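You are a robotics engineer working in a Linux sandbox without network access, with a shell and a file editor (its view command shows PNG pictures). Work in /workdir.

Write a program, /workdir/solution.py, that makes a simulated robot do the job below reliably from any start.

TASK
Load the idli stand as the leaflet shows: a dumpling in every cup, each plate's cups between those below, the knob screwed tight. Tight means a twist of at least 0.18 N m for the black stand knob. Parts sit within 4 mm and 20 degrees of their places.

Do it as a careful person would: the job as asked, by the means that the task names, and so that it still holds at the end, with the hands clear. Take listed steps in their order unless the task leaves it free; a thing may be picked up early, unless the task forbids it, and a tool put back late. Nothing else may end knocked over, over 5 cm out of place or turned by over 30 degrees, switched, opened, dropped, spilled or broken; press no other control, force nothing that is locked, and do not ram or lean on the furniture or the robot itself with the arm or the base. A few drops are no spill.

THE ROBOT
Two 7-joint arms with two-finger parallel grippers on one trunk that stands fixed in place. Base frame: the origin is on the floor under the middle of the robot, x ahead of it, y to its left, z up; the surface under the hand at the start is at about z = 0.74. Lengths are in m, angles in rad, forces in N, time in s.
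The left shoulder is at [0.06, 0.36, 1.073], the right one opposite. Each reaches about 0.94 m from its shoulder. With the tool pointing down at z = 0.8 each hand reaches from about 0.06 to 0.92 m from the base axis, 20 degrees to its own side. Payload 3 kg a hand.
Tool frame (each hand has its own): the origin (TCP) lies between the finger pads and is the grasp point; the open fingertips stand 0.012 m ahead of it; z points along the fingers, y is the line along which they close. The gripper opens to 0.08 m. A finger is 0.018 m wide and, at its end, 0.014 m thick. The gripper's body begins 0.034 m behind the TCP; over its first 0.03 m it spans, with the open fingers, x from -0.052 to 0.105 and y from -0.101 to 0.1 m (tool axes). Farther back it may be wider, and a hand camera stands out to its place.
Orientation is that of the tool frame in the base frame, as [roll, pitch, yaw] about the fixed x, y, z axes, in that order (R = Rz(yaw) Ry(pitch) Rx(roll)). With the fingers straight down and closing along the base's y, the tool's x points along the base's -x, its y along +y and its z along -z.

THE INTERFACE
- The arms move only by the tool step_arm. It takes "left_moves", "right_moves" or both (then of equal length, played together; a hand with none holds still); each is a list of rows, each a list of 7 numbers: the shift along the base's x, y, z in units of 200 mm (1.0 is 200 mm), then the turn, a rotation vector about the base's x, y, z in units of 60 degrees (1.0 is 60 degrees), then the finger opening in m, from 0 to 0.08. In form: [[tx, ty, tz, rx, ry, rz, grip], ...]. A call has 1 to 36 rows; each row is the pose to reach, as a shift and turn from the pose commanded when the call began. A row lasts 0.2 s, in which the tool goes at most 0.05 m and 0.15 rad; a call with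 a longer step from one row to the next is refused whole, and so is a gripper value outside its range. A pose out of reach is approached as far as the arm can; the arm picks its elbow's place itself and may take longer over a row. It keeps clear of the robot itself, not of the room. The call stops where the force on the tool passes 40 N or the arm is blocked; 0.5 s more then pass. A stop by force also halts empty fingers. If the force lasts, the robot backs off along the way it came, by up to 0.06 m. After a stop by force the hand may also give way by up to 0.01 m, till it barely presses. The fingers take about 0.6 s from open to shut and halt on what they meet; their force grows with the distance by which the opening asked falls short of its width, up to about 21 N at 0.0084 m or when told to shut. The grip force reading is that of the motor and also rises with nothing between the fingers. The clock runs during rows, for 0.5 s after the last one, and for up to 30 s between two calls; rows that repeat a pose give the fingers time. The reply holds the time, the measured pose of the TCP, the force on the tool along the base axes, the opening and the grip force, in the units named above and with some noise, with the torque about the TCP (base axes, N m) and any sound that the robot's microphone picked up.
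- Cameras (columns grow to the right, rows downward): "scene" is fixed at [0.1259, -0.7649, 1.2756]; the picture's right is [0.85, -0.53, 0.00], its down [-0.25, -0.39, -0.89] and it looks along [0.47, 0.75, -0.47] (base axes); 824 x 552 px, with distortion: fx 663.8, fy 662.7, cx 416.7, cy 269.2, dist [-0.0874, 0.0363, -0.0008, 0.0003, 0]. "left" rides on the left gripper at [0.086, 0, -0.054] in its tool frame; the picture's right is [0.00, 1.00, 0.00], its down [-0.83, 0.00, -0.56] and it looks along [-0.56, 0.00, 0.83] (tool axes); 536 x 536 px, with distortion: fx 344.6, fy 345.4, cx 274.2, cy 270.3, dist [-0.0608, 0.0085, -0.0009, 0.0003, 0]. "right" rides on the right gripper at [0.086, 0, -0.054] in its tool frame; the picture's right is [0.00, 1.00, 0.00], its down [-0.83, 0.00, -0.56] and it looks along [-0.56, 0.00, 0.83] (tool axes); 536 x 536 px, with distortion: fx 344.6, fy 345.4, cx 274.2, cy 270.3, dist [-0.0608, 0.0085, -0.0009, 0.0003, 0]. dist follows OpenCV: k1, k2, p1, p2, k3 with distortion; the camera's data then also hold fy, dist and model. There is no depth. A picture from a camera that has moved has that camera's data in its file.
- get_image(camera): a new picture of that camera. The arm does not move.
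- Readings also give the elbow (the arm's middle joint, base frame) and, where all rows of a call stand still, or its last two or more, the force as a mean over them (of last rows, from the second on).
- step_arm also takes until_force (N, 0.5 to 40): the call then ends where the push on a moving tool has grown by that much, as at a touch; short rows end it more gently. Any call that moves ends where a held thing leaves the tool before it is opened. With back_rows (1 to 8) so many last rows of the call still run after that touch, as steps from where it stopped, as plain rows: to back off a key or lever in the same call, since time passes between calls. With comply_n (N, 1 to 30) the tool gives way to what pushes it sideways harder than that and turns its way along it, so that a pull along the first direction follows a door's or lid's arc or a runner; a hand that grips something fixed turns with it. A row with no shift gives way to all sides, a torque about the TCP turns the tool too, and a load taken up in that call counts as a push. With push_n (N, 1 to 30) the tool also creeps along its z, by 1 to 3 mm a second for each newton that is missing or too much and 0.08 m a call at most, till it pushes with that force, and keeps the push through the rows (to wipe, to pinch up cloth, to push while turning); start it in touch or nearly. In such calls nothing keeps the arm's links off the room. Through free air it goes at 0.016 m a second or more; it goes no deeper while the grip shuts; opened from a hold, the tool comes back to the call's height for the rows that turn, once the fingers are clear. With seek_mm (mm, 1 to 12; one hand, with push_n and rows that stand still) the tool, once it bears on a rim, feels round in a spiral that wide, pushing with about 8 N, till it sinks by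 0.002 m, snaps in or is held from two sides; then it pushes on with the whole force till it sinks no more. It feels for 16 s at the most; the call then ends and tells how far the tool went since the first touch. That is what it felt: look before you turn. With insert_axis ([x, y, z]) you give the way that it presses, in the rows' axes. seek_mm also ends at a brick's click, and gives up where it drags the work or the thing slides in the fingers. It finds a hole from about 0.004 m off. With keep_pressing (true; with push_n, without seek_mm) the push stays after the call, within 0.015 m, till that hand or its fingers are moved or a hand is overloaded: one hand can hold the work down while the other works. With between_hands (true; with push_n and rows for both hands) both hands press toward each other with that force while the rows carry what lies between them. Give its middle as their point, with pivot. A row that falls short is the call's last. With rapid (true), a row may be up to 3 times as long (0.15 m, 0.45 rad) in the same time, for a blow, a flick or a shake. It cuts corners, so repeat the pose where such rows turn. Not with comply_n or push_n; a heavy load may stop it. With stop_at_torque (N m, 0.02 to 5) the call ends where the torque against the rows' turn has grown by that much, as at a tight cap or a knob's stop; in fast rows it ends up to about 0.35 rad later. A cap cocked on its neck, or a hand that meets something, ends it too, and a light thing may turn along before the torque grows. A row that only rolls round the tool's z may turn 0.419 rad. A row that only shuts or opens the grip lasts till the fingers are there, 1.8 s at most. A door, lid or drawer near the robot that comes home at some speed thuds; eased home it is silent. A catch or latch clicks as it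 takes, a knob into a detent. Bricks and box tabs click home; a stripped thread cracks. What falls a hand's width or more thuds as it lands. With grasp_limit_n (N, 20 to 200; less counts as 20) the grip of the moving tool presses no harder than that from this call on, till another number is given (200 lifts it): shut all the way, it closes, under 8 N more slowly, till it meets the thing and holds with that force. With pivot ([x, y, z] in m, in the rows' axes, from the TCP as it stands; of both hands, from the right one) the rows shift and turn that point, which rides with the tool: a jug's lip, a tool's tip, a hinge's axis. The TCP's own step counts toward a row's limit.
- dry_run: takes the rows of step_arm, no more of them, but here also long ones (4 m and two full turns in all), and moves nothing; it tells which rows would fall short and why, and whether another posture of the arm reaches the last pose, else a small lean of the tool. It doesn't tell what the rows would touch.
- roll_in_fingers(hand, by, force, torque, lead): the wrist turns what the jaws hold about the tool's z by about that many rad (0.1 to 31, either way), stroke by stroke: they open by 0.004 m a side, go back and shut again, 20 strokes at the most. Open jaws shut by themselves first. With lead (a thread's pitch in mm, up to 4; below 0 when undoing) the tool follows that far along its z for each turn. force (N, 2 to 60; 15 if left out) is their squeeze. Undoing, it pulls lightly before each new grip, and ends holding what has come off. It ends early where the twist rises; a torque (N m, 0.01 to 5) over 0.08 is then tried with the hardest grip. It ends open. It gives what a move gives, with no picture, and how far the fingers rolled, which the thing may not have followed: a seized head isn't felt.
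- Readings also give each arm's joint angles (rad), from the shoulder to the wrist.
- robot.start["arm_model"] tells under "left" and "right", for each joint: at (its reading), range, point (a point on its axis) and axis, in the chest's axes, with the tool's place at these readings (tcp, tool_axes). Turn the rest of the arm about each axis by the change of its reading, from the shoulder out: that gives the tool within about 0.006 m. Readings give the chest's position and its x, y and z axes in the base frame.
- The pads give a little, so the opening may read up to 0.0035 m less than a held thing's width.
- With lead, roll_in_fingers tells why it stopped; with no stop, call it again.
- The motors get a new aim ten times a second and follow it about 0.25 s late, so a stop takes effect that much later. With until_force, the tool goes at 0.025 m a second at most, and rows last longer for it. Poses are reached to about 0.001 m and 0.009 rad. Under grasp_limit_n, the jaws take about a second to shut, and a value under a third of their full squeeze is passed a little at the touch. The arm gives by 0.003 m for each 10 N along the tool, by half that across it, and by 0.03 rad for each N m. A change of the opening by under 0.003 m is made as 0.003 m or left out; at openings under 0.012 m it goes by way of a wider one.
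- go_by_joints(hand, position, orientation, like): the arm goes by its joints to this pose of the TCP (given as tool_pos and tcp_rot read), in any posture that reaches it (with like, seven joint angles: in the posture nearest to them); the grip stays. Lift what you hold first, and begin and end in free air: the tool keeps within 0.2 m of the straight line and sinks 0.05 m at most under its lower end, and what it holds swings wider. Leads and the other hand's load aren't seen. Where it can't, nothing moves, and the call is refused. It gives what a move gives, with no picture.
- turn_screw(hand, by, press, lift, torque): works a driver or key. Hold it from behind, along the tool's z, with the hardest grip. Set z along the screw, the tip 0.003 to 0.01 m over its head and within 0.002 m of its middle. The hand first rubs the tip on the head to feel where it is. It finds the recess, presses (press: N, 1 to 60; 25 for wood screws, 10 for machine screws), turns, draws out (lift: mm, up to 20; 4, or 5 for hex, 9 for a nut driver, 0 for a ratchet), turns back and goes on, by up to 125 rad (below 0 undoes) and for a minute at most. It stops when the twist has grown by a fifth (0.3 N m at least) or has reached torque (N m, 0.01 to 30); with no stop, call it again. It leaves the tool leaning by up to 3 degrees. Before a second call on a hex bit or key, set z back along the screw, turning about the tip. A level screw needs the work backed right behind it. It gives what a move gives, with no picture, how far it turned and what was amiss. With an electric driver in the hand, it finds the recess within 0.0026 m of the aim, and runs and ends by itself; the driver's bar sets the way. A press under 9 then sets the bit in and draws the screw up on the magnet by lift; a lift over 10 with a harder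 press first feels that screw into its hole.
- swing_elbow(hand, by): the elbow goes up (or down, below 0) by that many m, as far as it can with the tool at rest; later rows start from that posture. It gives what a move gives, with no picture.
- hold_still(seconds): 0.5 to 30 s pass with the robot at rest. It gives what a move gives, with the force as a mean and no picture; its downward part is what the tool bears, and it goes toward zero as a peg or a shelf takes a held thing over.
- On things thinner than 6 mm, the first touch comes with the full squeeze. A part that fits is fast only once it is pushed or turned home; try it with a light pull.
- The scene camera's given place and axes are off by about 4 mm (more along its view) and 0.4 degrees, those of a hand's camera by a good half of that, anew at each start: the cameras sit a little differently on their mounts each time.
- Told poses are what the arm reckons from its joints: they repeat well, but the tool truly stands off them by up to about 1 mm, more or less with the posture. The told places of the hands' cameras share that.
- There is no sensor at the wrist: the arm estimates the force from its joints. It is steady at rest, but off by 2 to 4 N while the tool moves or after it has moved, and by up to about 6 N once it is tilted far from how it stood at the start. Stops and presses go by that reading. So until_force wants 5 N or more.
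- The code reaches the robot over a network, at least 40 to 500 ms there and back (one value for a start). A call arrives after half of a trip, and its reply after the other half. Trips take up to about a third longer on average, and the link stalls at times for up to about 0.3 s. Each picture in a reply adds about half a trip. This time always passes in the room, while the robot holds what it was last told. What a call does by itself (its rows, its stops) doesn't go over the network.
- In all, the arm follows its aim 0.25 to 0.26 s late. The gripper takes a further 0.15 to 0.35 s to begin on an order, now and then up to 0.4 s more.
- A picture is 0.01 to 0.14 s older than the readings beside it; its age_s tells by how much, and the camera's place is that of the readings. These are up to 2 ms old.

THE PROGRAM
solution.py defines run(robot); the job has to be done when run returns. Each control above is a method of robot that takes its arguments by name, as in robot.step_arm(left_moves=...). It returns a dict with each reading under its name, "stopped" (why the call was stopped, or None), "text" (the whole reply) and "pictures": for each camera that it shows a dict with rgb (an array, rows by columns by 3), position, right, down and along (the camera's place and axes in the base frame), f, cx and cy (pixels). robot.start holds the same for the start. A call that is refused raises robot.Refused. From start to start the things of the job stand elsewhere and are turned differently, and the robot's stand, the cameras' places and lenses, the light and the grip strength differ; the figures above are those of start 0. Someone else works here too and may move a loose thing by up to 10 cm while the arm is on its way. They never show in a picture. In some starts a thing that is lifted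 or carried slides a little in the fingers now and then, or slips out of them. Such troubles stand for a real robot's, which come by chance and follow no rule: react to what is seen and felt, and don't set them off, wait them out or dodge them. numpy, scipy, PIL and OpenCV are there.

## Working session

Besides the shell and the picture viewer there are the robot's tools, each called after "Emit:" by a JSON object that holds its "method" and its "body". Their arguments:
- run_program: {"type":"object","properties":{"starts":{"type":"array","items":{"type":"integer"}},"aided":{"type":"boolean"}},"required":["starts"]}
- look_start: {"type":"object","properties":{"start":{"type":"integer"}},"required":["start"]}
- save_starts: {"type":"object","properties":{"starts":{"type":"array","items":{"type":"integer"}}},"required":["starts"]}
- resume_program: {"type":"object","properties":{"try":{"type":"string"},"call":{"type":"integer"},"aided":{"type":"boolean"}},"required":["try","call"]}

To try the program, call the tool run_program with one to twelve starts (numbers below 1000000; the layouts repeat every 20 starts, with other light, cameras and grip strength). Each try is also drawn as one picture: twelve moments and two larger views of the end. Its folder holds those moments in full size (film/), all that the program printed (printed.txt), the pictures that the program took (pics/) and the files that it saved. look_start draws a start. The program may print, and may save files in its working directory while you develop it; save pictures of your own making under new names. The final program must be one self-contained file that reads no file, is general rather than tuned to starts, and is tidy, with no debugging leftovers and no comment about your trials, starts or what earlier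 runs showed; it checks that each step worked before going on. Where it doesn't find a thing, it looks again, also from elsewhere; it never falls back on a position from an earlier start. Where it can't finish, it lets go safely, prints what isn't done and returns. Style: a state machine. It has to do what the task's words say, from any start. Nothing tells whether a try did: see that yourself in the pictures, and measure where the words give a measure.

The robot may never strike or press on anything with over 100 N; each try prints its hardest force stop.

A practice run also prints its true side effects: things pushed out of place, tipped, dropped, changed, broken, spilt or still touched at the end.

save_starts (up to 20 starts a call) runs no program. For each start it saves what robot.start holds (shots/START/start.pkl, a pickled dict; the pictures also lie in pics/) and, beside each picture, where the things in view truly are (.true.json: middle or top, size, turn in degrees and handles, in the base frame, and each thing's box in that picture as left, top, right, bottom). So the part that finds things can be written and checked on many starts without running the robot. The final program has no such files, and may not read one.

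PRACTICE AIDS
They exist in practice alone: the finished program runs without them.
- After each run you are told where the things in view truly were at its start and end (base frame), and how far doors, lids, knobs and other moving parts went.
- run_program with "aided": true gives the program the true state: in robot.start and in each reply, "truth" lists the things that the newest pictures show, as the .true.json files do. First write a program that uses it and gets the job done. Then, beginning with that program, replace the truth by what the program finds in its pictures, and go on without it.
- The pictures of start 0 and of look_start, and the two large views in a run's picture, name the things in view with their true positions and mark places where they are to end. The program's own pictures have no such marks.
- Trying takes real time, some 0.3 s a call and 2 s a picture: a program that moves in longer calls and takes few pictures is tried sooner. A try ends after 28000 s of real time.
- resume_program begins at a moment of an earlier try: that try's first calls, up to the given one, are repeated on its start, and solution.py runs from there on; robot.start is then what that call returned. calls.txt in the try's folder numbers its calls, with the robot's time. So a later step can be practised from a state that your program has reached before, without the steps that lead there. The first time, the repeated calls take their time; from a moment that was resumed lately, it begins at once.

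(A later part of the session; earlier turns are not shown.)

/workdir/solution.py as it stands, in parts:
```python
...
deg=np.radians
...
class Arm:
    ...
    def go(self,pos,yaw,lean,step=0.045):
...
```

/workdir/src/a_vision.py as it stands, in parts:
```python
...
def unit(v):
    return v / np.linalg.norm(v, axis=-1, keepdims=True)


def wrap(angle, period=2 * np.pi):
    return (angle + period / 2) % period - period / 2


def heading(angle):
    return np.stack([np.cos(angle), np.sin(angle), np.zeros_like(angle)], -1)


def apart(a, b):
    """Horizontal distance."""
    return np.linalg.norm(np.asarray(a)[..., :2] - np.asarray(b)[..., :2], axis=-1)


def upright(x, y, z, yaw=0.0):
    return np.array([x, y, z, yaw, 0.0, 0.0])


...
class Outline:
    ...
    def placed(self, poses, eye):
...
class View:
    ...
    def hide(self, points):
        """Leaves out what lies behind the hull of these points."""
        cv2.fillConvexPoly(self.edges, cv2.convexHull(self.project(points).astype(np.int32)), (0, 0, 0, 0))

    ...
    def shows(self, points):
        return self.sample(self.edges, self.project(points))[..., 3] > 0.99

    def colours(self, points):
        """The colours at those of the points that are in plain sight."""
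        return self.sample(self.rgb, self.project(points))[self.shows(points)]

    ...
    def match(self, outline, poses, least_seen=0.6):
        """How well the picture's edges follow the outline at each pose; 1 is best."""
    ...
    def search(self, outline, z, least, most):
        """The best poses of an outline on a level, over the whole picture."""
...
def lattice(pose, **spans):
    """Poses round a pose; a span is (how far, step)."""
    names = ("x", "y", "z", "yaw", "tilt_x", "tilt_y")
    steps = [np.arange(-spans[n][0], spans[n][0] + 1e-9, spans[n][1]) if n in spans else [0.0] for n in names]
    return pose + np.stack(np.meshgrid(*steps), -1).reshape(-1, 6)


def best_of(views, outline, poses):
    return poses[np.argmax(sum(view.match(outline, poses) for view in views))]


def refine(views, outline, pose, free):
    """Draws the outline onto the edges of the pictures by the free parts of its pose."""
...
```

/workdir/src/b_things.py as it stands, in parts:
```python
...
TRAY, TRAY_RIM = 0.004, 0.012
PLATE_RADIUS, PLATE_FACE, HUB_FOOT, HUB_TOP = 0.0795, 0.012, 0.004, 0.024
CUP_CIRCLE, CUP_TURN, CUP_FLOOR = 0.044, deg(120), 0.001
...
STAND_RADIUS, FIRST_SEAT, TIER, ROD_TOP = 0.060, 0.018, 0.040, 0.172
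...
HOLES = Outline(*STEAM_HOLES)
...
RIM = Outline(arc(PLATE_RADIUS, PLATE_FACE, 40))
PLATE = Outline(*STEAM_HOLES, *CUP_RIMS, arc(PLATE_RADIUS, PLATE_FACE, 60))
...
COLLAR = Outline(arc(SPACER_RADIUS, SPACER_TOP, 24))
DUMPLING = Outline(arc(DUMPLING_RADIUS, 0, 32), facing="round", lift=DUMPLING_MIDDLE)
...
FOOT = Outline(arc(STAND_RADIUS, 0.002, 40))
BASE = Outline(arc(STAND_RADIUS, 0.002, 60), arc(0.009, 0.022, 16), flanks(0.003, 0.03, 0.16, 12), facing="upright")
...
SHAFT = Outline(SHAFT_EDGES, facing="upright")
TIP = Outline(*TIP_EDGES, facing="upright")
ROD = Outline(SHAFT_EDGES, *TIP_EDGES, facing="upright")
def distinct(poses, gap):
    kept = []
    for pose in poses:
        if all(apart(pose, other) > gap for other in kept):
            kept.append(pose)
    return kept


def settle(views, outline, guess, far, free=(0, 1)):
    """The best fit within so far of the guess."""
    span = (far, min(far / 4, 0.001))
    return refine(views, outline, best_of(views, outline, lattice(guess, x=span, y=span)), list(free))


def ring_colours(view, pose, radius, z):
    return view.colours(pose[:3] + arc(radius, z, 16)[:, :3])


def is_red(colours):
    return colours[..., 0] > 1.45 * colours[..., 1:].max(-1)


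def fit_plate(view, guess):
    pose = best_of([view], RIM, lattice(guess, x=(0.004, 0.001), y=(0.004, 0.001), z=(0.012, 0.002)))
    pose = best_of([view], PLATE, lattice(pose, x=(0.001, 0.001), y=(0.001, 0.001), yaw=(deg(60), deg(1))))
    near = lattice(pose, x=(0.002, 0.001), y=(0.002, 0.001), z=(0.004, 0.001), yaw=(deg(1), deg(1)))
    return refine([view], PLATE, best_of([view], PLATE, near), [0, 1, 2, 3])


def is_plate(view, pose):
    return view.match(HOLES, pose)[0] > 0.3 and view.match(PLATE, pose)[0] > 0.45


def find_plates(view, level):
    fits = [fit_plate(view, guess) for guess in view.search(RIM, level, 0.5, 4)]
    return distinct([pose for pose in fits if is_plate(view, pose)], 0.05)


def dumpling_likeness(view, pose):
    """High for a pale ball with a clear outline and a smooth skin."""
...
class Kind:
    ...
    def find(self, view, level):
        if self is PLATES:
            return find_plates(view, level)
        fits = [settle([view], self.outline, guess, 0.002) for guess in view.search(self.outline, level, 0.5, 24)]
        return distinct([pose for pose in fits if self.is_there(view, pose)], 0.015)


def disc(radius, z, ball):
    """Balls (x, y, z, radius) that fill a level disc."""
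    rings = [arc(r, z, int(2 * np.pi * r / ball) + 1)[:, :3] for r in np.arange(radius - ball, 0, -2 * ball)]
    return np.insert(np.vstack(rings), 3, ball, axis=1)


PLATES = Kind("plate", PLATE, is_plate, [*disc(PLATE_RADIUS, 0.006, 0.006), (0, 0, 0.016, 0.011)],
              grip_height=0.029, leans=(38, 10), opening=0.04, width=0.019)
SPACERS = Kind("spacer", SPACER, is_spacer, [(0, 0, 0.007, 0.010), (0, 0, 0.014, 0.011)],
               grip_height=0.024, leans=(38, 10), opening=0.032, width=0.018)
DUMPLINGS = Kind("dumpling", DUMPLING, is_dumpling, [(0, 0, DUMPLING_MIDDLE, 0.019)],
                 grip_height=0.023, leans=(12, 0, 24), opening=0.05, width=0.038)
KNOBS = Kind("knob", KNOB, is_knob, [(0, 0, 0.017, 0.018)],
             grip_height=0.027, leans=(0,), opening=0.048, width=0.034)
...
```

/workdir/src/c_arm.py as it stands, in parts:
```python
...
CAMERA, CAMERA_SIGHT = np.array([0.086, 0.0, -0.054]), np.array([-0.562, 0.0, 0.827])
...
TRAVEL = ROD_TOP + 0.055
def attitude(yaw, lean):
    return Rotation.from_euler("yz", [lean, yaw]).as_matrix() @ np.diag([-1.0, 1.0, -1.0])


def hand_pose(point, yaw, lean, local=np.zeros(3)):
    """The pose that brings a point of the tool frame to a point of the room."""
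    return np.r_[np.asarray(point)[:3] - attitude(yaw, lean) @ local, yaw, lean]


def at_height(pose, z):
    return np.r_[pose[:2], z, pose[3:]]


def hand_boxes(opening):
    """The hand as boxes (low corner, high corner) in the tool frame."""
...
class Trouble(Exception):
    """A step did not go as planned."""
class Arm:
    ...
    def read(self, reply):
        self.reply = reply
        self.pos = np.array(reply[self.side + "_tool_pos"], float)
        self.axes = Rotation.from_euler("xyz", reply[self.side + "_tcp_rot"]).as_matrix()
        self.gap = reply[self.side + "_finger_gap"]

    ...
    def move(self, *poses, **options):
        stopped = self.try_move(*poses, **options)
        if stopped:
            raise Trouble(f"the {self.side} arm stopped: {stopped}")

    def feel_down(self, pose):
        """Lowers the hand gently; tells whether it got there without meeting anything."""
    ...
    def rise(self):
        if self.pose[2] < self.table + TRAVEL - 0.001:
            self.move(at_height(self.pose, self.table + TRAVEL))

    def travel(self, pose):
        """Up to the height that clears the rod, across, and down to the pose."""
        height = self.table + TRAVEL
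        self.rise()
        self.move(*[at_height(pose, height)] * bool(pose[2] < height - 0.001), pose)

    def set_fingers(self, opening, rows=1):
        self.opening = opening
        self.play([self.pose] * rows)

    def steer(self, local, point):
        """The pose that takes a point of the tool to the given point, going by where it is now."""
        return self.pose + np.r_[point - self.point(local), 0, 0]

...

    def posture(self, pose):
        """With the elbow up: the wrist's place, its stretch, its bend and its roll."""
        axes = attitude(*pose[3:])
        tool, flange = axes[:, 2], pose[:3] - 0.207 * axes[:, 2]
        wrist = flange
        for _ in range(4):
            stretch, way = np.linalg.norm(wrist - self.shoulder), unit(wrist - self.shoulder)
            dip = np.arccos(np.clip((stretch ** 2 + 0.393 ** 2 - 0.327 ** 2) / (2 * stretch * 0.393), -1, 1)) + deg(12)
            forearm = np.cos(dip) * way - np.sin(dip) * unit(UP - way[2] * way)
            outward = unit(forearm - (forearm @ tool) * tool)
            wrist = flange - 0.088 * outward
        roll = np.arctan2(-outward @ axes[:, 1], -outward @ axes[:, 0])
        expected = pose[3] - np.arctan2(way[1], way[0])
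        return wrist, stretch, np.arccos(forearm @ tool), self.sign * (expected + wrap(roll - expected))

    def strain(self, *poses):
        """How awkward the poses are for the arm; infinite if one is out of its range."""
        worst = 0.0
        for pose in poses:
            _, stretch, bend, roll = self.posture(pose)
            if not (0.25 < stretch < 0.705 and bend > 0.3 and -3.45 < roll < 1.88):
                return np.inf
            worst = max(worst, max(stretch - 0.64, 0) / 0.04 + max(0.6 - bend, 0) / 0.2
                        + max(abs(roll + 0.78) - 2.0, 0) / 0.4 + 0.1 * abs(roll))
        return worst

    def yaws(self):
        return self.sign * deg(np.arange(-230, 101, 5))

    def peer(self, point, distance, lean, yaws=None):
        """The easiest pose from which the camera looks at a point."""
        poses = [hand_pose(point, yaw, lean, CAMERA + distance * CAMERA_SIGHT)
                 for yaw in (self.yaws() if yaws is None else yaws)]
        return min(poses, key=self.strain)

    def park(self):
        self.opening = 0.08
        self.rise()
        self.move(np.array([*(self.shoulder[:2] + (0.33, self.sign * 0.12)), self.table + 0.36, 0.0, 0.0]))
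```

```bash
cd /workdir; python - <<'E'
s=open('src/c_arm.py').read()
a=s.index("    def posture(self"); b=s.index("    def park(self")
s=s[:a]+'''    def posture(self, pose):
        """With the elbow up: the wrist's place, the arm's stretch, and the wrist's twist, bend and roll."""
        axes = attitude(*pose[3:])
        tool, flange = axes[:, 2], pose[:3] - 0.207 * axes[:, 2]
        bearing = np.arctan2(*(flange - self.shoulder)[1::-1])
        outward = straight = unit(heading(bearing) - (heading(bearing) @ tool) * tool)
        for _ in range(4):
            wrist = flange - 0.088 * outward
            stretch, way = np.linalg.norm(wrist - self.shoulder), unit(wrist - self.shoulder)
            dip = np.arccos(np.clip((stretch ** 2 + 0.393 ** 2 - 0.327 ** 2) / (0.786 * stretch), -1, 1)) + deg(12)
            forearm = np.cos(dip) * way - np.sin(dip) * unit(UP - way[2] * way)
            if pose[4] > deg(1):
                outward = unit(forearm - (forearm @ tool) * tool)
        roll = np.arctan2(-outward @ axes[:, 1], -outward @ axes[:, 0])
        roll = pose[3] - bearing + wrap(roll - pose[3] + bearing)
        twist = np.arccos(np.clip(outward @ straight, -1, 1))
        return wrist, stretch, twist, np.arccos(forearm @ tool), self.sign * roll

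    def strain(self, *poses):
        """How awkward the poses are for the arm; infinite if one is out of its range."""
        worst = 0.0
        for pose in poses:
            _, stretch, twist, bend, roll = self.posture(pose)
            if not (0.22 < stretch < 0.705 and twist < 1.4 and -3.4 < roll < 1.85):
                return np.inf
            worst = max(worst, max(stretch - 0.64, 0) / 0.04 + max(0.4 - bend, 0) / 0.3 + max(twist - 0.8, 0) / 0.3
                        + max(abs(roll + 0.78) - 2.0, 0) / 0.4 + 0.1 * abs(roll))
        return worst

    def yaws(self):
        return self.sign * deg(np.arange(-230, 101, 5))

    def peer(self, point, distance, lean, yaws=None):
        """The easiest pose from which the camera looks at a point."""
        poses = [hand_pose(point, yaw, lean, CAMERA + distance * CAMERA_SIGHT)
                 for yaw in (self.yaws() if yaws is None else yaws)]
        now = self.pose[3]
        return min(poses, key=lambda pose: self.strain(pose) + 0.2 * abs(pose[3] - now))

'''+s[b:]
open('src/c_arm.py','w').write(s)
E
cat > src/d_scene.py <<'E'
from c_arm import *

PLATE_COUNT = 4
KINDS = (PLATES, SPACERS, DUMPLINGS, KNOBS)


def balls_at(kind, pose):
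    return kind.balls + np.r_[pose[:3], 0]


class Scene:
    """What is known of the table: the loose parts, the stand and what is on it."""

    def __init__(self):
        self.loose = {kind: [] for kind in KINDS}
        self.tray_spots = np.zeros((0, 3))
        self.back = None
        self.stand = None
        self.plates = self.spacers = 0
        self.top_yaw = 0.0
        self.filled = [False] * 3

    def seat(self, tier):
        """The height of a plate's foot on the stand."""
        return self.stand[2] + FIRST_SEAT + tier * TIER

    def top_plate(self):
        return upright(*self.stand[:2], self.seat(self.plates - 1), self.top_yaw)

    def cup(self, index):
        """Where a dumpling stands in a cup of the top plate."""
        return upright(*self.top_plate()[:3] + CUP_CIRCLE * heading(self.top_yaw + index * CUP_TURN) + CUP_FLOOR * UP)

    def behind_stand(self, view, pose):
        """Whether the stand or its load is in the line of sight to a place."""
        if self.stand is None:
            return False
        line = np.linspace(pose[:3] + 0.02 * UP, view.eye, 100)
        radius, top = (PLATE_RADIUS, self.seat(self.plates) - 0.004) if self.plates else (STAND_RADIUS, pose[2] + 0.025)
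        return bool(np.any((apart(line, self.stand) < radius) & (line[:, 2] < top)))

    def in_bounds(self, pose):
        return 0.2 < pose[0] < (self.back or 0.85) and abs(pose[1]) < 0.75

    def note(self, view, table):
        """Brings the loose parts up to date with a picture."""
        for kind in KINDS:
            found = [pose for pose in kind.find(view, table + TRAY)
                     if self.in_bounds(pose) and not self.behind_stand(view, pose)]
            if kind is PLATES:
                found = [pose for pose in found if self.stand is None or apart(pose, self.stand) > 0.05]
            else:
                found = [self.grounded(view, kind, pose, table) for pose in found]
            unseen = [pose for pose in self.loose[kind] if self.behind_stand(view, pose)
                      or not view.shows(kind.outline.placed(pose, view.eye)[0][0]).all()]
            self.loose[kind] = distinct(found + unseen, 0.9 * max(kind.width, 0.12 * (kind is PLATES)))
        for kind in KINDS[1:]:
            self.loose[kind] = [pose for pose in self.loose[kind]
                                if all(apart(pose, plate) > PLATE_RADIUS - 0.01 for plate in self.loose[PLATES])]

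    @staticmethod
    def grounded(view, kind, pose, table):
        """The pose on the tray or, if no tray or leaf is seen round the part, on the table."""
        around = ring_colours(view, pose, kind.width / 2 + 0.007, 0.0)
        coloured = is_red(around) | (around[:, 1] > 1.2 * around[:, ::2].max(1))
        if len(around) < 6 or coloured.mean() > 0.35:
            return pose
        return settle([view], kind.outline, pose - upright(0, 0, TRAY), 0.005)

    def note_trays(self, view, table):
        spots = lattice(upright(*view.eye[:2].round(2), table + TRAY_RIM), x=(0.25, 0.005), y=(0.25, 0.005))[:, :3]
        red = spots[view.shows(spots)][is_red(view.colours(spots))]
        self.tray_spots = np.vstack([self.tray_spots, red])

    def set_back(self):
        """The hands keep in front of a slope that rises from just behind the farthest part."""
        plates = max(pose[0] for pose in self.loose[PLATES]) + 0.1
        for kind in KINDS[1:]:
            self.loose[kind] = [pose for pose in self.loose[kind] if pose[0] < plates]
        self.back = max([plates] + [pose[0] + 0.05 for pose in self.loose[DUMPLINGS]])

    def nearest(self, kind, point, within):
        pose = min(self.loose[kind], key=lambda pose: apart(pose, point), default=None)
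        return pose if pose is not None and apart(pose, point) < within else None

    def forget(self, kind, point):
        self.loose[kind] = [pose for pose in self.loose[kind] if apart(pose, point) > kind.width / 2]

    def obstacles(self, skip=None):
        """Everything as balls (x, y, z, radius), but for the loose part at skip."""
        balls = [balls_at(kind, pose) for kind in KINDS for pose in self.loose[kind]
                 if skip is None or apart(pose, skip) > 0.008]
        x, y, table = self.stand[:3]
        balls += [disc(STAND_RADIUS, 0.004, 0.006) + (x, y, table, 0),
                  [(x, y, table + z, 0.003) for z in np.arange(ROD_TOP, 0, -0.004)]]
        for tier in range(self.plates):
            balls.append(balls_at(PLATES, upright(x, y, self.seat(tier))))
        balls += [balls_at(DUMPLINGS, self.cup(index)) for index in range(3) if self.filled[index]]
        if skip is not None and skip[2] < table + TRAY / 2:
            rim = self.tray_spots[apart(self.tray_spots, skip) < 0.06]
            balls.append(np.insert(rim - 0.002 * UP, 3, 0.002, axis=1))
        return np.vstack(balls)

    def clearance(self, arm, pose, opening, balls):
        """The least room between the hand at a pose and the balls or the slope at the back."""
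        axes, boxes, wrist = attitude(*pose[3:]), hand_boxes(opening), arm.posture(pose)[0]
        balls = balls[apart(balls, pose) < 0.3]
        local = ((balls[:, :3] - pose[:3]) @ axes)[:, None]
        outside = np.maximum(np.maximum(boxes[:, 0] - local, local - boxes[:, 1]), 0)
        to_hand = np.linalg.norm(outside, axis=2).min(1)
        to_wrist = np.linalg.norm(balls[:, :3] - wrist, axis=1) - 0.075
        slope = unit(np.array([1.0, 0.0, -0.45]))
        reach = np.maximum(boxes[:, 0] * (slope @ axes), boxes[:, 1] * (slope @ axes)).sum(1).max()
        to_back = slope @ ((self.back, 0, arm.table) - pose[:3]) - reach
        return min(np.min(np.minimum(to_hand, to_wrist) - balls[:, 3], initial=1.0), to_back)
E
cat > src/e_job.py <<'E'
from d_scene import *

HOVER = 0.045
ROD_VIEW = 0.115
DUMPLING_GRIP = 0.0355
TIGHT = 0.3
MOST_TROUBLES = 14


def crowding(clearance):
    return np.inf if clearance < 0.001 else max(0.014 - clearance, 0) / 0.003


class Load:
    """A part that an arm is to take, or holds."""

    def __init__(self, kind, arm, source, grasp, end_yaw):
        self.kind, self.arm, self.source, self.grasp, self.end_yaw = kind, arm, source, grasp, end_yaw
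        self.local = None

    def pose(self):
        """Where the held part is now."""
        return upright(*self.arm.point(self.local), self.source[3] + self.arm.pose[3] - self.grasp[3])


class Job:
    """The state machine: each state is a method that returns the next one."""

    def __init__(self, robot):
        self.robot = robot
        self.arms = [Arm(robot, "left"), Arm(robot, "right")]
        self.arm = self.arms[0]
        self.scene = Scene()
        self.uncalibrated = list(self.arms)
        self.load = None
        self.placed = None
        self.knob_tight = False
        self.troubles = 0

    def run(self):
        state = self.start
        while state:
            try:
                state = state()
            except (Trouble, self.robot.Refused) as trouble:
                print(f"{state.__name__}: {trouble}")
                self.troubles += 1
                if state == self.finish:
                    return
                state = self.recover if self.troubles < MOST_TROUBLES else self.finish

    # Looking

    def use(self, arm):
        """Gives the table to this arm."""
        if arm is not self.arm:
            self.arm.park()
            self.arm = arm
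        if self.scene.stand is not None:
            self.scene.stand[2] = arm.table

    def look_from(self, pose):
        self.arm.travel(pose)
        return self.arm.look()

    def overviews(self):
        """Pictures from above that cover this arm's side of the table."""
        arm = self.arm
        for x, y in ((0.48, 0.42), (0.63, 0.42), (0.63, 0.12), (0.48, 0.12)):
            yield self.look_from(arm.peer((x, arm.sign * y, arm.table), 0.4, deg(24), arm.sign * deg([0, 15, 30])))

    def sight_stand(self, view, wide=True):
        """Finds the stand, by its top plate once it has one. Gives that plate's or the stand's pose."""
        scene, table = self.scene, self.arm.table
        if scene.plates:
            guesses = [scene.top_plate(), *(view.search(RIM, scene.top_plate()[2], 0.45, 3) if wide else ())]
            fits = (fit_plate(view, guess) for guess in guesses)
            pose = next((fit for fit in fits if is_plate(view, fit) and abs(fit[2] - guesses[0][2]) < 0.007), None)
        else:
            fits = [settle([view], BASE, guess, 0.004) for guess in view.search(FOOT, table, 0.45, 8)]
            fits = [fit for fit in fits if scene.in_bounds(fit) and view.match(BASE, fit)[0] > 0.55]
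            pose = max(fits, key=lambda fit: view.match(BASE, fit)[0], default=None)
        if pose is not None:
            scene.stand = upright(*pose[:2], table)
            if scene.plates:
                scene.top_yaw += wrap(pose[3] - scene.top_yaw, CUP_TURN)
        return pose

    def stand_view(self, distance=0.29):
        """A slanted picture of the stand in which the rod falls between two cups."""
        scene, arm = self.scene, self.arm
        yaws = [yaw for yaw in arm.yaws() if abs(wrap(yaw - scene.top_yaw, CUP_TURN)) > deg(48)]
        point = np.r_[scene.stand[:2], scene.seat(max(scene.plates - 1, 0)) + PLATE_FACE]
        return self.look_from(arm.peer(point, distance, deg(14), yaws))

    def sight_rod(self, view, far):
        """Fits the rod's tip near where the stand is thought to be; tells how well it shows."""
        poses = lattice(self.scene.stand, x=(far, 0.0004), y=(far, 0.0004))
        scores = np.minimum(view.match(TIP, poses), view.match(SHAFT, poses)) + view.match(ROD, poses)
        return refine([view], ROD, poses[scores.argmax()], [0, 1]), scores.max() / 2

    def sight_load(self, view):
        """Measures how a plate or spacer sits in the fingers."""
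        load, arm = self.load, self.arm
        guess = load.pose()
        near = lattice(guess - upright(0, 0, 0.005), x=(0.002, 0.0005), y=(0.002, 0.0005), z=(0.008, 0.001))
        free = [0, 1, 2, 3, 4, 5] if load.kind is PLATES else [0, 1, 2]
        pose = refine([view], load.kind.outline, best_of([view], load.kind.outline, near), free)
        score = view.match(load.kind.outline, pose)[0]
        self.log("load", load.kind.name, (pose - guess)[:3] @ attitude(arm.pose[3], 0) * 1e3, np.degrees(pose - guess)[3:], score)
        if score > 0.45:
            load.local = (pose[:3] - arm.pos) @ arm.axes

    # Planning

    def wanted(self):
        """The kind of part that the leaflet calls for next."""
        scene = self.scene
        if scene.plates == scene.spacers:
            return PLATES
        if not all(scene.filled):
            return DUMPLINGS
        return SPACERS if scene.plates < PLATE_COUNT else KNOBS

    def rod_route(self, yaw, lean):
        """The poses from which to see the rod and to go down it."""
        stand = self.scene.stand
        over = hand_pose(stand[:3] + TRAVEL * UP, yaw, lean)
        view = over + np.r_[(ROD_VIEW if lean > deg(20) else 0.04) * heading(yaw), 0, 0]
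        return view, over, at_height(over, self.scene.seat(self.scene.spacers) + 0.04)

    def cup_plan(self, arm):
        """The cost, cup and hand pose of the easiest way to fill a cup."""
        scene, options = self.scene, []
        balls = scene.obstacles()
        balls = balls[balls[:, 2] > scene.top_plate()[2] + 0.008]
        for index in (index for index in range(3) if not scene.filled[index]):
            for lean in deg([12, 0, 22]):
                for yaw in arm.yaws():
                    pose = hand_pose(scene.cup(index)[:3] + 0.0265 * UP, yaw, lean)
                    strain = arm.strain(pose, at_height(pose, arm.table + TRAVEL))
                    if np.isfinite(strain):
                        options.append((strain + crowding(scene.clearance(arm, pose, 0.048, balls)), index, pose))
        return min(options, key=lambda option: option[0], default=(np.inf, None, None))

    def grasp_plan(self, kind, arm, source):
        """The cost and the plan of the easiest way for an arm to bring a part to the rod."""
        scene, balls, options = self.scene, self.scene.obstacles(skip=source), []
        for rank, lean in enumerate(kind.leans):
            at_rod = {}
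            if kind is not DUMPLINGS:
                at_rod = {yaw: arm.strain(*self.rod_route(yaw, lean)) for yaw in arm.yaws()}
            for yaw in arm.yaws():
                grasp = hand_pose(source[:3] + kind.grip_height * UP, yaw, lean)
                cost = arm.strain(grasp, at_height(grasp, arm.table + TRAVEL))
                if not np.isfinite(cost):
                    continue
                cost += crowding(scene.clearance(arm, grasp, kind.opening, balls))
                if kind is PLATES:
                    turn = wrap(scene.plates * CUP_TURN / 2 - source[3], CUP_TURN)
                    ends = [yaw + turn + n * CUP_TURN for n in (-1, 0, 1)]
                    ends = {end: arm.strain(*self.rod_route(end, lean)) for end in ends}
                else:
                    ends = at_rod or {yaw: 0.0}
                end = min(ends, key=lambda end: ends[end] + 0.15 * abs(end - yaw))
                cost += ends[end] + 0.15 * abs(end - yaw) + (0.3 if kind is DUMPLINGS else 5.0) * rank
                options.append((cost, Load(kind, arm, source, grasp, end)))
        return min(options, key=lambda option: option[0], default=(np.inf, None))

    def choose(self, kind):
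        """The part to take next: spacers that the growing stack would hem in come first."""
        scene = self.scene

        def side(pose):
            return self.arms[0 if pose[1] > scene.stand[1] else 1]

        def order(pose):
            hemmed_in = kind is not PLATES and apart(pose, scene.stand) < 0.13
            return not hemmed_in, not hemmed_in and side(pose) is not self.arm, apart(pose, scene.stand)

        options = []
        for pose in sorted(scene.loose[kind], key=order):
            between = abs(pose[1] - scene.stand[1]) < 0.15
            plans = [self.grasp_plan(kind, arm, pose) for arm in (self.arms if between else [side(pose)])]
            options.append(min(plans, key=lambda plan: plan[0] + 0.5 * (plan[1] is None or plan[1].arm is not self.arm)))
            if options[-1][0] < (np.inf if not order(pose)[0] else 3.0):
                return options[-1][1]
        cost, load = min(options, key=lambda option: option[0], default=(np.inf, None))
        if not np.isfinite(cost):
            raise Trouble(f"no {kind.name} is seen where it can be gripped")
        return load

    # States

    def start(self):
        self.arms[1].park()
        return self.calibrate

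    def calibrate(self):
        """Finds how an arm's camera sits, and the table's height, from views of a plate."""
        self.use(self.uncalibrated[0])
        arm = self.arm
        plates = next(filter(None, (find_plates(view, arm.table + TRAY) for view in self.overviews())), None)
        if not plates:
            raise Trouble("no plate is seen")
        plate = min(plates, key=lambda pose: apart(pose, arm.shoulder))
        views, poses = [], []
        for distance, yaw, lean in ((0.28, 0, 34), (0.19, 50, 34), (0.19, -90, 34), (0.19, -20, 34), (0.2, -20, 5)):
            arm.move(arm.peer(plate[:3] + PLATE_FACE * UP, distance, deg(lean), [arm.sign * deg(yaw)]))
            views.append(arm.look())
            plate = min(find_plates(views[-1], plate[2]), key=lambda pose: apart(pose, plate), default=None)
            if plate is None:
                raise Trouble("the plate is no longer in sight")
            poses.append(plate)
        mount, plate, misfit = calibrate(views, poses)
        self.log("calib", arm.side, mount * 1e3, plate[2], misfit)
        if misfit > 1.2:
            raise Trouble("the views of the plate disagree")
        arm.mount, arm.table = mount, plate[2] - TRAY
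        self.uncalibrated.pop(0)
        return self.calibrate if self.uncalibrated else self.survey

    def survey(self):
        """Maps the whole table."""
        scene, stand_seen = self.scene, False
        scene.tray_spots = scene.tray_spots[:0]
        for arm in sorted(self.arms, key=lambda arm: arm is not self.arm):
            self.use(arm)
            for view in self.overviews():
                stand_seen = stand_seen or self.sight_stand(view) is not None
                scene.note(view, arm.table)
                scene.note_trays(view, arm.table)
        if not stand_seen:
            raise Trouble("the stand is not seen")
        if scene.back is None:
            scene.set_back()
        self.log("survey", {k.name: len(v) for k, v in scene.loose.items()}, scene.stand[:3], scene.back)
        return self.inspect

    def inspect(self):
        """Checks the last step on the stand itself."""
        scene = self.scene
        placed, self.placed = self.placed, None
        if placed is PLATES:
            scene.plates += 1
            scene.filled = [False] * 3
        view = self.stand_view()
        pose = self.sight_stand(view)
        if pose is None:
            raise Trouble("the stand is not as expected")
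        if scene.plates:
            likeness = [max(dumpling_likeness(view, settle([view], DUMPLING, scene.cup(index), 0.004)), 0) for index in range(3)]
            spacer = upright(*scene.stand[:2], scene.top_plate()[2] + HUB_TOP)
            collar = view.match(COLLAR, lattice(spacer, x=(0.001, 0.0005), y=(0.001, 0.0005), z=(0.002, 0.001))).max()
            self.log("inspect", placed and placed.name, (pose[2] - scene.top_plate()[2]) * 1e3, np.degrees(scene.top_yaw), view.match(PLATE, pose), view.match(HOLES, pose), np.array(likeness), collar)
            if placed is SPACERS:
                scene.spacers += 1
        scene.note(view, self.arm.table)
        return self.approach

    def approach(self):
        """Goes over the next part and looks at it again from close by."""
        scene, kind = self.scene, self.wanted()
        load = self.choose(kind)
        self.use(load.arm)
        self.arm.opening = kind.opening
        view = self.look_from(at_height(load.grasp, load.grasp[2] + HOVER))
        scene.note(view, self.arm.table)
        seen = scene.nearest(kind, load.source, 0.008)
        self.log("approach", kind.name, load.arm.side, load.source[:4], np.degrees(load.grasp[3:]), np.degrees(load.end_yaw), None if seen is None else (seen - load.source)[:4] * 1e3)
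        if seen is None or not kind.is_there(view, seen):
            scene.forget(kind, load.source)
            raise Trouble(f"the {kind.name} is not where it was")
        if kind is PLATES:
            load.end_yaw -= wrap(seen[3] - load.source[3], CUP_TURN)
        load.source, load.grasp = seen, hand_pose(seen[:3] + kind.grip_height * UP, *load.grasp[3:])
        self.load = load
        return self.grip

    def grip(self):
        load, arm, kind = self.load, self.arm, self.load.kind
        arm.move(at_height(load.grasp, load.grasp[2] + 0.026))
        if not arm.feel_down(load.grasp):
            raise Trouble(f"the fingers met something on the way down to the {kind.name}")
        if kind is DUMPLINGS:
            self.close_gently()
        else:
            arm.set_fingers(0.0)
            arm.set_fingers(0.0, 2)
        self.log("grip", arm.gap, (arm.pos - load.grasp[:3]) * 1e3)
        if not kind.width - 0.0045 < arm.gap < kind.width + 0.002:
            raise Trouble(f"the fingers did not close on the {kind.name}")
        load.local = (load.source[:3] - arm.pos) @ arm.axes * (1, 0, 1)
        self.scene.forget(kind, load.source)
        arm.move(at_height(arm.pose, arm.pose[2] + 0.02), at_height(arm.pose, arm.table + TRAVEL), step=0.03)
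        return self.fill_cup if kind is DUMPLINGS else self.sight

    def close_gently(self):
        """Brings the fingers just inside a dumpling's width and waits until they rest there."""
        arm, last = self.arm, None
        for _ in range(6):
            arm.set_fingers(DUMPLING_GRIP, 2)
            if last is not None and abs(arm.gap - last) < 0.0005 and abs(arm.gap - DUMPLING_GRIP) < 0.0012:
                return
            last = arm.gap

    def fill_cup(self):
        load, arm, scene = self.load, self.arm, self.scene
        cost, index, pose = self.cup_plan(arm)
        if not np.isfinite(cost):
            raise Trouble("no cup can be reached")
        view = self.look_from(at_height(pose, arm.table + TRAVEL))
        held = load.pose()
        self.log("held", dumpling_likeness(view, settle([view], DUMPLING, held, 0.003)), arm.gap)
        view.hide(DUMPLING.placed(held, view.eye)[0][0])
        before = scene.cup(index)
        if self.sight_stand(view) is None:
            raise Trouble("the top plate is not seen")
        self.log("cup", index, cost, np.degrees(pose[3:]), (scene.cup(index) - before)[:3] * 1e3)
        if apart(scene.cup(index), before) > 0.004:
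            return self.fill_cup
        pose[:2] = (scene.cup(index)[:3] - attitude(*pose[3:]) @ load.local)[:2]
        arm.move(at_height(pose, arm.pose[2]), at_height(pose, pose[2] + 0.02))
        if not arm.feel_down(pose) and arm.pos[2] > pose[2] + 0.008:
            raise Trouble("the hand met something over the cup")
        scene.filled[index] = True
        return self.release

    def sight(self):
        """Looks at the rod past the held part."""
        load, arm, scene = self.load, self.arm, self.scene
        view = self.look_from(self.rod_route(load.end_yaw, load.grasp[4])[0])
        if load.kind is not KNOBS:
            self.sight_load(view)
        before = scene.stand
        if load.kind is PLATES:
            view.hide(load.pose()[:3] + arc(PLATE_RADIUS + 0.002, PLATE_FACE, 48)[:, :3])
            rod, score = self.sight_rod(view, 0.005)
        else:
            if self.sight_stand(view) is None:
                raise Trouble("the top plate is not seen")
            rod, score = self.sight_rod(view, 0.002)
        self.log("rod", (scene.stand - before)[:2] * 1e3, (rod - scene.stand)[:2] * 1e3, score, view.match(TIP, rod), view.match(SHAFT, rod))
        scene.stand = rod
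        return self.screw if load.kind is KNOBS else self.thread

    def poke(self, mouth, tip):
        """Lowers a bore's mouth onto the rod's tip; tells whether the rod went in."""
        arm = self.arm
        for height in (0.007, 0.003):
            arm.move(arm.steer(mouth, tip + height * UP))
        miss = arm.point(mouth) - tip
        arm.feel_down(arm.steer(mouth, tip - 0.01 * UP))
        self.log("poke", miss * 1e3, (arm.point(mouth) - tip) * 1e3, arm.reply["stopped"], arm.reply[arm.side + "_contact_force"])
        return arm.point(mouth)[2] < tip[2] - 0.006

    def thread(self):
        """Slips a plate or spacer over the rod and takes it down as far as the hand can go."""
        load, arm, scene = self.load, self.arm, self.scene
        lean = load.grasp[4]
        mouth = load.local + (HUB_FOOT if load.kind is PLATES else 0.0) * attitude(0, lean)[2]
        tip = scene.stand[:3] + ROD_TOP * UP
        arm.move(hand_pose(np.r_[tip[:2], arm.point(mouth)[2]], load.end_yaw, lean, mouth))
        for offset in [np.zeros(3), *(0.002 * heading(deg(np.arange(0, 360, 60))))]:
            if self.poke(mouth, tip + offset):
                break
            arm.move(at_height(arm.pose, arm.pose[2] + 0.006))
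        else:
            raise Trouble(f"the {load.kind.name} does not go onto the rod")
        seat = scene.seat(scene.plates) if load.kind is PLATES else scene.seat(scene.plates - 1) + HUB_TOP
        lowest = tip[2] - (0.093 if lean > deg(20) else 0.03)
        pose = at_height(arm.pose, max(arm.pose[2] + seat + 0.0015 - load.pose()[2], lowest))
        ok = arm.feel_down(pose)
        self.log("down", ok, (arm.pos - pose[:3]) * 1e3, arm.reply["stopped"], arm.reply[arm.side + "_contact_force"])
        if load.kind is PLATES:
            scene.top_yaw = load.pose()[3]
        return self.release

    def release(self):
        arm, kind = self.arm, self.load.kind
        arm.set_fingers(kind.width + 0.01)
        arm.set_fingers(arm.opening, 2)
        self.load, self.placed = None, kind
        arm.move(at_height(arm.pose, arm.pose[2] + 0.015), at_height(arm.pose, arm.table + TRAVEL), step=0.035)
        arm.opening = 0.08
        return self.inspect

    def screw(self):
        return None

    def recover(self):
        if self.load is not None and self.load.local is not None:
            return None
        self.load = None
        self.arm.rise()
        self.arm.opening = 0.08
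        return self.calibrate if self.uncalibrated else self.survey

    def finish(self):
        return None


def run(robot):
    Job(robot).run()
E
cat > build.py <<'E'
"""build.py [dev [extra.py]]: joins src/ into solution.py; dev adds logging and saves the views."""
import sys,re,glob
dev=len(sys.argv)>1
out=open('/workdir/src/head.txt').read()
for f in sorted(glob.glob('/workdir/src/[a-e]_*.py')):
    s=open(f).read()
    s=re.sub(r'^from [a-e]_\w+ import \*\n\n?','\n\n',s,flags=re.M)
    if not dev: s=re.sub(r'^ *self\.log\(.*\n','',s,flags=re.M)
    out+=s
if dev:
    out+=open('/workdir/src/dev.py').read()
    for f in sys.argv[2:]: out+=open(f).read()
open('/workdir/solution.py','w').write(out)
compile(out,'solution.py','exec')
E
cat > src/head.txt <<'E'
"""Loads the idli stand: four plates with three dumplings each, spacers between them, the knob on top."""
E
cat > src/dev.py <<'E'


import pickle, time, traceback, base64, zlib
LOG=[]; VIEWS=[]; CALLS=[0]; STATE=['']; SNAPS={}
def fmt(x):
    if isinstance(x,np.ndarray): return '['+' '.join(f'{v:.3g}' if abs(v)>=0.01 else '0' for v in x.ravel())+']'
    if isinstance(x,(float,np.floating)): return f'{x:.4g}'
    return str(x)
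def _log(self,*a): LOG.append(f'{CALLS[0]:4d} '+' '.join(fmt(x) for x in a))
Job.log=_log
class Spy:
    def __init__(s,robot): s.r=robot; s.start=robot.start; s.Refused=robot.Refused
    def __getattr__(s,n):
        def call(**k):
            r=getattr(s.r,n)(**k); CALLS[0]+=1
            t=r.get('text','')
            if r.get('stopped') or 'heard' in t: LOG.append(f"{CALLS[0]:4d}   ! {STATE[0]} {n} {r.get('stopped')} {[l for l in t.splitlines() if 'heard' in l]}")
            return r
        return call
_look=Arm.look
def look(self):
    v=_look(self)
    VIEWS.append(dict(call=CALLS[0],state=STATE[0],side=self.side,pic={k:x for k,x in v.picture.items() if k!='rgb'},pos=self.pos,rot=self.axes,gap=self.gap,mount=self.mount,table=self.table,scene=snap(JOB[0])))
    return v
Arm.look=look
JOB=[None]
def snap(j):
    s=dict(j.scene.__dict__); s['loose']={k.name:list(v) for k,v in s['loose'].items()}; s.pop('tray_spots'); s['filled']=list(s['filled'])
    l=None if j.load is None else {**j.load.__dict__,'kind':j.load.kind.name,'arm':j.load.arm.side}
    return pickle.loads(pickle.dumps(dict(scene=s,load=l,arm=j.arm.side,placed=j.placed and j.placed.name,arms=[dict(mount=a.mount,table=a.table,opening=a.opening,shoulder=a.shoulder,aim=a.aim) for a in j.arms])))
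def traced(name):
    f=getattr(Job,name)
    def g(self):
        STATE[0]=name; SNAPS[CALLS[0],name]=snap(self)
        try: return f(self)
        except Trouble as t: LOG.append(f'{CALLS[0]:4d} TROUBLE {name}: {t}'); raise
    g.__name__=name; setattr(Job,name,g)
def restore(robot,blob,calls):
    d=pickle.loads(zlib.decompress(base64.b64decode(blob))); K={k.name:k for k in KINDS}
    robot.start.setdefault('chest position',[0,0,1.073]); robot.start.setdefault('arm_model',{s:{'point':[[0.06,y,0]]} for s,y in(('left',.36),('right',-.36))})
    j=Job(robot); A={a.side:a for a in j.arms}
    for a,x in zip(j.arms,d['arms']): a.__dict__.update(x)
    j.scene.__dict__.update(d['scene']); j.scene.loose={K[k]:v for k,v in d['scene']['loose'].items()}
    j.arm=A[d['arm']]; j.placed=K.get(d['placed']); j.uncalibrated=[]
    if d['load']:
        l=d['load']; j.load=Load(K[l['kind']],A[l['arm']],l['source'],l['grasp'],l['end_yaw']); j.load.__dict__.update({k:v for k,v in l.items() if k not in('kind','arm')})
    CALLS[0]=calls
    return j
RESUME=None
def run(robot):
    import inspect
    src={n for n,f in vars(Job).items() if inspect.isfunction(f) and f.__code__.co_argcount==1 and n not in('run','wanted','overviews','close_gently','__init__') and not n.startswith('is_')}
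    for n in src: traced(n)
    spy=Spy(robot); t0=time.process_time()
    try:
        if RESUME:
            JOB[0]=j=restore(spy,RESUME[0],RESUME[1]); j.start=getattr(j,RESUME[2])
        else: JOB[0]=j=Job(spy)
        j.run()
    except Exception: LOG.append(traceback.format_exc()); print(traceback.format_exc()[-600:])
    open('log.txt','w').write('\n'.join(LOG)+f'\ncpu {time.process_time()-t0:.0f}\n'); pickle.dump(dict(views=VIEWS,snaps=SNAPS),open('dev.pkl','wb'))
E
python build.py dev && python -c "import solution"
```

```text
(no output)
```

Emit:
{"method": "run_program", "body": {"starts": [0]}}

```text
start 0: the program ran to its end; ended at 20 s after 13 calls; force stops 0; side effects: none; picture: runs/012_start0/film.png
truly, at the start (base frame, m): idli stand middle [0.54, 0.061, 0.826], turned -84.0 degrees; idli plate middle [0.47, 0.426, 0.756], turned -90.0 degrees; rice dumpling middle [0.522, 0.299, 0.761], turned -90.0 degrees; rice dumpling middle [0.597, 0.299, 0.761], turned -40.0 degrees; rice dumpling middle [0.672, 0.299, 0.761], turned 10.0 degrees; steel spacer middle [0.432, 0.297, 0.754], turned -90.0 degrees; idli plate middle [0.47, -0.286, 0.756], turned -75.0 degrees; rice dumpling middle [0.522, -0.159, 0.761], turned -70.0 degrees; rice dumpling middle [0.597, -0.159, 0.761], turned -20.0 degrees; rice dumpling middle [0.672, -0.159, 0.761], turned 30.0 degrees; steel spacer middle [0.432, -0.157, 0.754], turned -90.0 degrees; idli plate middle [0.644, 0.426, 0.756], turned -60.0 degrees; rice dumpling middle [0.522, 0.229, 0.761], turned -50.0 degrees; rice dumpling middle [0.597, 0.229, 0.761], turned 0.0 degrees; rice dumpling middle [0.672, 0.229, 0.761], turned 50.0 degrees; steel spacer middle [0.437, 0.146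, 0.75], turned 112.0 degrees
truly, at the end (base frame, m): idli stand middle [0.54, 0.061, 0.826], turned -84.0 degrees; idli plate middle [0.47, 0.426, 0.756], turned -90.0 degrees; rice dumpling middle [0.522, 0.299, 0.761], turned -90.0 degrees; rice dumpling middle [0.597, 0.299, 0.761], turned -40.0 degrees; rice dumpling middle [0.672, 0.299, 0.761], turned 10.0 degrees; steel spacer middle [0.432, 0.297, 0.754], turned -90.0 degrees; idli plate middle [0.47, -0.286, 0.756], turned -75.0 degrees; rice dumpling middle [0.522, -0.159, 0.761], turned -70.0 degrees; rice dumpling middle [0.597, -0.159, 0.761], turned -20.0 degrees; rice dumpling middle [0.672, -0.159, 0.761], turned 30.0 degrees; steel spacer middle [0.432, -0.157, 0.754], turned -90.0 degrees; idli plate middle [0.644, 0.426, 0.756], turned -60.0 degrees; rice dumpling middle [0.522, 0.229, 0.761], turned -50.0 degrees; rice dumpling middle [0.597, 0.229, 0.761], turned 0.0 degrees; rice dumpling middle [0.672, 0.229, 0.761], turned 50.0 degrees; steel spacer middle [0.437, 0.146, 0.75], turned 112.0 degrees
Traceback (most recent call last):
  File "solution.py", line 1111, in run
    j.run()
    ~~~~~^^
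  File "solution.py", line 692, in run
    state = state()
  File "solution.py", line 1087, in g
    try: return f(self)
                ~^^^^^^
  File "solution.py", line 864, in calibrate
    self.log("calib", arm.side, mount * 1e3, plate[2], misfit)
    ~~~~~~~~^^^^^^^^^^^^^^^^^^^^^^^^^^^^^^^^^^^^^^^^^^^^^^^^^^
TypeError: traced.<locals>.g() takes 1 positional argument but 6 were given
```

```bash
cd /workdir; sed -i "s/n not in('run',/n not in('log','run',/" src/dev.py; python build.py dev; wc -l src/*
```

```text
  203 src/a_vision.py
  155 src/b_things.py
  174 src/c_arm.py
  115 src/d_scene.py
   61 src/dev.py
  404 src/e_job.py
    1 src/head.txt
 1113 total
```

Emit:
{"method": "run_program", "body": {"starts": [0]}}

```text
start 0: the program ran to its end; ended at 435 s after 237 calls; force stops 0; side effects: idli spacer is still touched; picture: runs/013_start0/film.png
truly, at the start (base frame, m): idli stand middle [0.54, 0.061, 0.826], turned -84.0 degrees; idli plate middle [0.47, 0.426, 0.756], turned -90.0 degrees; rice dumpling middle [0.522, 0.299, 0.761], turned -90.0 degrees; rice dumpling middle [0.597, 0.299, 0.761], turned -40.0 degrees; rice dumpling middle [0.672, 0.299, 0.761], turned 10.0 degrees; steel spacer middle [0.432, 0.297, 0.754], turned -90.0 degrees; idli plate middle [0.47, -0.286, 0.756], turned -75.0 degrees; rice dumpling middle [0.522, -0.159, 0.761], turned -70.0 degrees; rice dumpling middle [0.597, -0.159, 0.761], turned -20.0 degrees; rice dumpling middle [0.672, -0.159, 0.761], turned 30.0 degrees; steel spacer middle [0.432, -0.157, 0.754], turned -90.0 degrees; idli plate middle [0.644, 0.426, 0.756], turned -60.0 degrees; rice dumpling middle [0.522, 0.229, 0.761], turned -50.0 degrees; rice dumpling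 middle [0.597, 0.229, 0.761], turned 0.0 degrees; rice dumpling middle [0.672, 0.229, 0.761], turned 50.0 degrees; steel spacer middle [0.437, 0.146, 0.75], turned 112.0 degrees
truly, at the end (base frame, m): idli stand middle [0.539, 0.059, 0.826], turned -84.0 degrees; idli plate middle [0.54, 0.059, 0.77], turned -88.0 degrees; rice dumpling middle [0.522, 0.299, 0.761], turned -90.0 degrees; rice dumpling middle [0.597, 0.299, 0.761], turned -40.0 degrees; rice dumpling middle [0.672, 0.299, 0.761], turned 10.0 degrees; steel spacer middle [0.432, 0.297, 0.754], turned -90.0 degrees; idli plate middle [0.54, 0.058, 0.81], turned -31.0 degrees; rice dumpling middle [0.496, 0.059, 0.817], turned 50.0 degrees; rice dumpling middle [0.597, -0.159, 0.761], turned -20.0 degrees; rice dumpling middle [0.672, -0.159, 0.761], turned 30.0 degrees; steel spacer middle [0.54, 0.06, 0.792], turned -76.0 degrees; idli plate middle [0.644, 0.426, 0.756], turned -60.0 degrees; rice dumpling middle [0.519, 0.02, 0.777], turned -100.0 degrees; rice dumpling middle [0.583, 0.06, 0.777], turned 75.0 degrees; rice dumpling middle [0.672, 0.229, 0.761], turned 50.0 degrees; steel spacer middle [0.474, 0.152, 0.953], turned 111.0 degrees
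approach: the dumpling is not where it was
sight: the top plate is not seen
```

```bash
cd /workdir; cat runs/013_start0/log.txt | cut -c1-220
```

```text
  13 calib left [-1.31 0.625 0.126 2.35 -1.92 -0.677] 0.7438 0.4785
  27 calib right [1.57 -0.118 -3.08 0.247 0 -0.542] 0.7441 0.2675
  45 survey {'plate': 4, 'spacer': 3, 'dumpling': 14, 'knob': 1} [0.54 0.0626 0.74] 0.7454
  49 approach plate left [0.468 0.426 0.743 0] [35 38] 34.95 [1.88 0.218 2 0.577]
  53 grip 0.0183 [0.523 -0.393 -0.5]
  56 load plate [0.0532 0.135 -0.356] [0.178 0.0968 -0.0701] 0.6985
  56 rod [0 0] [-0.824 -1.08] 0.5363 [0.448] [0.841]
  60 poke [-0.451 0.0396 2.6] [0.0887 -0.232 -9.6] None [1.9, 0.5, -2.2]
  61 down True [0.679 -0.174 -0.26] None [1.7, -0.3, -2.1]
  66 inspect plate -0.4438 1.46 [0.617] [0.65] [0 0.0397 0] 0.1706
  68 approach dumpling left [0.521 0.23 0.744 0] [-35 12] -35 [0.78 -1.11 0 0]
  72 grip 0.0357 [0.301 -0.331 -0.46]
  75 held 0.3483 0.0357
  75 cup 2 0.932 [-85 12] [-0.0426 0.155 0]
  82 inspect dumpling -1.343 1.256 [0.71] [0.626] [0.191 0.209 0.724] 0.0782
  84 approach dumpling left [0.596 0.23 0.744 0] [-40 12] -40 [0.211 -1.15 0 0]
  88 grip 0.036 [0.446 0.0947 -0.0603]
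  91 held 0.3337 0.036
  91 cup 0 0.9172 [35 12] [-0.917 0.764 0]
  98 inspect dumpling -0.9497 1.545 [0.682] [0.632] [0.829 0 0.862] 0.2808
 101 approach dumpling left [0.672 0.23 0.744 0] [-135 12] -135 None
 101 TROUBLE approach: the dumpling is not where it was
 119 survey {'plate': 3, 'spacer': 3, 'dumpling': 13, 'knob': 1} [0.537 0.0581 0.74] 0.7454
 121 inspect None -1.097 1.354 [0.778] [0.77] [0.837 0 0.862] 0.09317
 123 approach dumpling right [0.521 -0.0899 0.744 0] [35 12] 35 [1.02 0.19 0 0]
 126   ! grip step_arm stopped in row 2 (right hand): the held thing left the tool; the commanded pose is now the measured one []
 129 grip 0.0357 [0.883 -0.419 0.0267]
 132 held 0.4825 0.0357
 132 cup 1 1.011 [155 12] [-0.647 -0.559 0]
 139 inspect dumpling -1.217 1.368 [0.85] [0.779] [0.849 0.71 0.717] 0.04334
 142 approach spacer right [0.431 -0.157 0.744 0] [-85 38] -70 [0.0932 -0.288 0 0]
 146 grip 0.0171 [-0.504 1.29 0.0267]
 149 load spacer [0.822 -0.551 -1.62] [0 0 0] 0.6314
 149 rod [0.12 0.638] [0.222 0.0347] 0.3709 [0.211] [0.737]
 153 poke [0.387 0.18 2.82] [0.088 -0.22 -10.5] None [0.2, 0.2, -1.2]
 154 down True [-0.22 0.46 -0.473] None [-1.7, 1.6, -0.2]
 159 inspect spacer -1.344 1.406 [0.762] [0.747] [0.82 0.732 0.856] 0.407
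 161 approach plate right [0.469 -0.288 0.742 0.258] [80 38] 125.2 [0.75 2.78 2.5 0.893]
 165 grip 0.0174 [-0.295 0.921 -0.537]
 168 load plate [-0.042 0.32 -0.586] [-0.728 0.535 0.284] 0.7022
 168 rod [0 0] [-0.299 -0.802] 0.6339 [0.544] [0.889]
 172 poke [-0.347 0.972 3.05] [0 -0.432 -10.2] None [-0.5, -0.1, -0.1]
 173 down True [-0.267 0.707 -0.2] None [0.3, -3.4, -1.1]
 178 inspect plate -0.8622 59.1 [0.745] [0.656] [0.173 0.0855 0.0615] 0.08922
 181 approach dumpling right [0.597 -0.0902 0.744 0] [-40 12] -40 [0.168 1.47 0 0]
 184   ! grip step_arm stopped in row 2 (right hand): the held thing left the tool; the commanded pose is now the measured one []
 185 grip 0.0357 [-0.0557 0.497 -0.0733]
 188 held 0.6586 0.0357
 188 cup 0 0.6368 [90 12] [-0.419 -0.568 0]
 195 inspect dumpling -3.925 58.26 [0.648] [0.465] [0.795 0.125 0] -0.04514
 197 approach dumpling right [0.685 -0.0954 0.744 0] [25 0] 25 [-1.03 1.76 0 0]
 202 grip 0.0354 [0 -0.0169 0.127]
 205 held 0.346 0.0354
 205 cup 2 0.5261 [-30 12] [1.38 -0.854 0]
 212 inspect dumpling -1.324 58.94 [0.785] [0.72] [0.862 0.073 0.828] 0.08655
 214 approach dumpling right [0.52 -0.16 0.744 0] [25 12] 25 [1.14 0.462 0 0]
 218 grip 0.036 [0.313 0.439 -0.0733]
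 221 held 0.46 0.036
 221 cup 1 0.8837 [145 12] [0 0.227 0]
 228 inspect dumpling -0.9583 58.92 [0.811] [0.661] [0.784 0.733 0.863] 0.04396
 230 approach spacer right [0.437 0.146 0.74 0] [125 38] 125 [-0.956 0.453 0 0]
 234 grip 0.0168 [-0.581 0.507 -0.373]
 237 load spacer [0.433 0.265 -0.357] [0 0 0] 0.8148
 237 TROUBLE sight: the top plate is not seen
cpu 100
```

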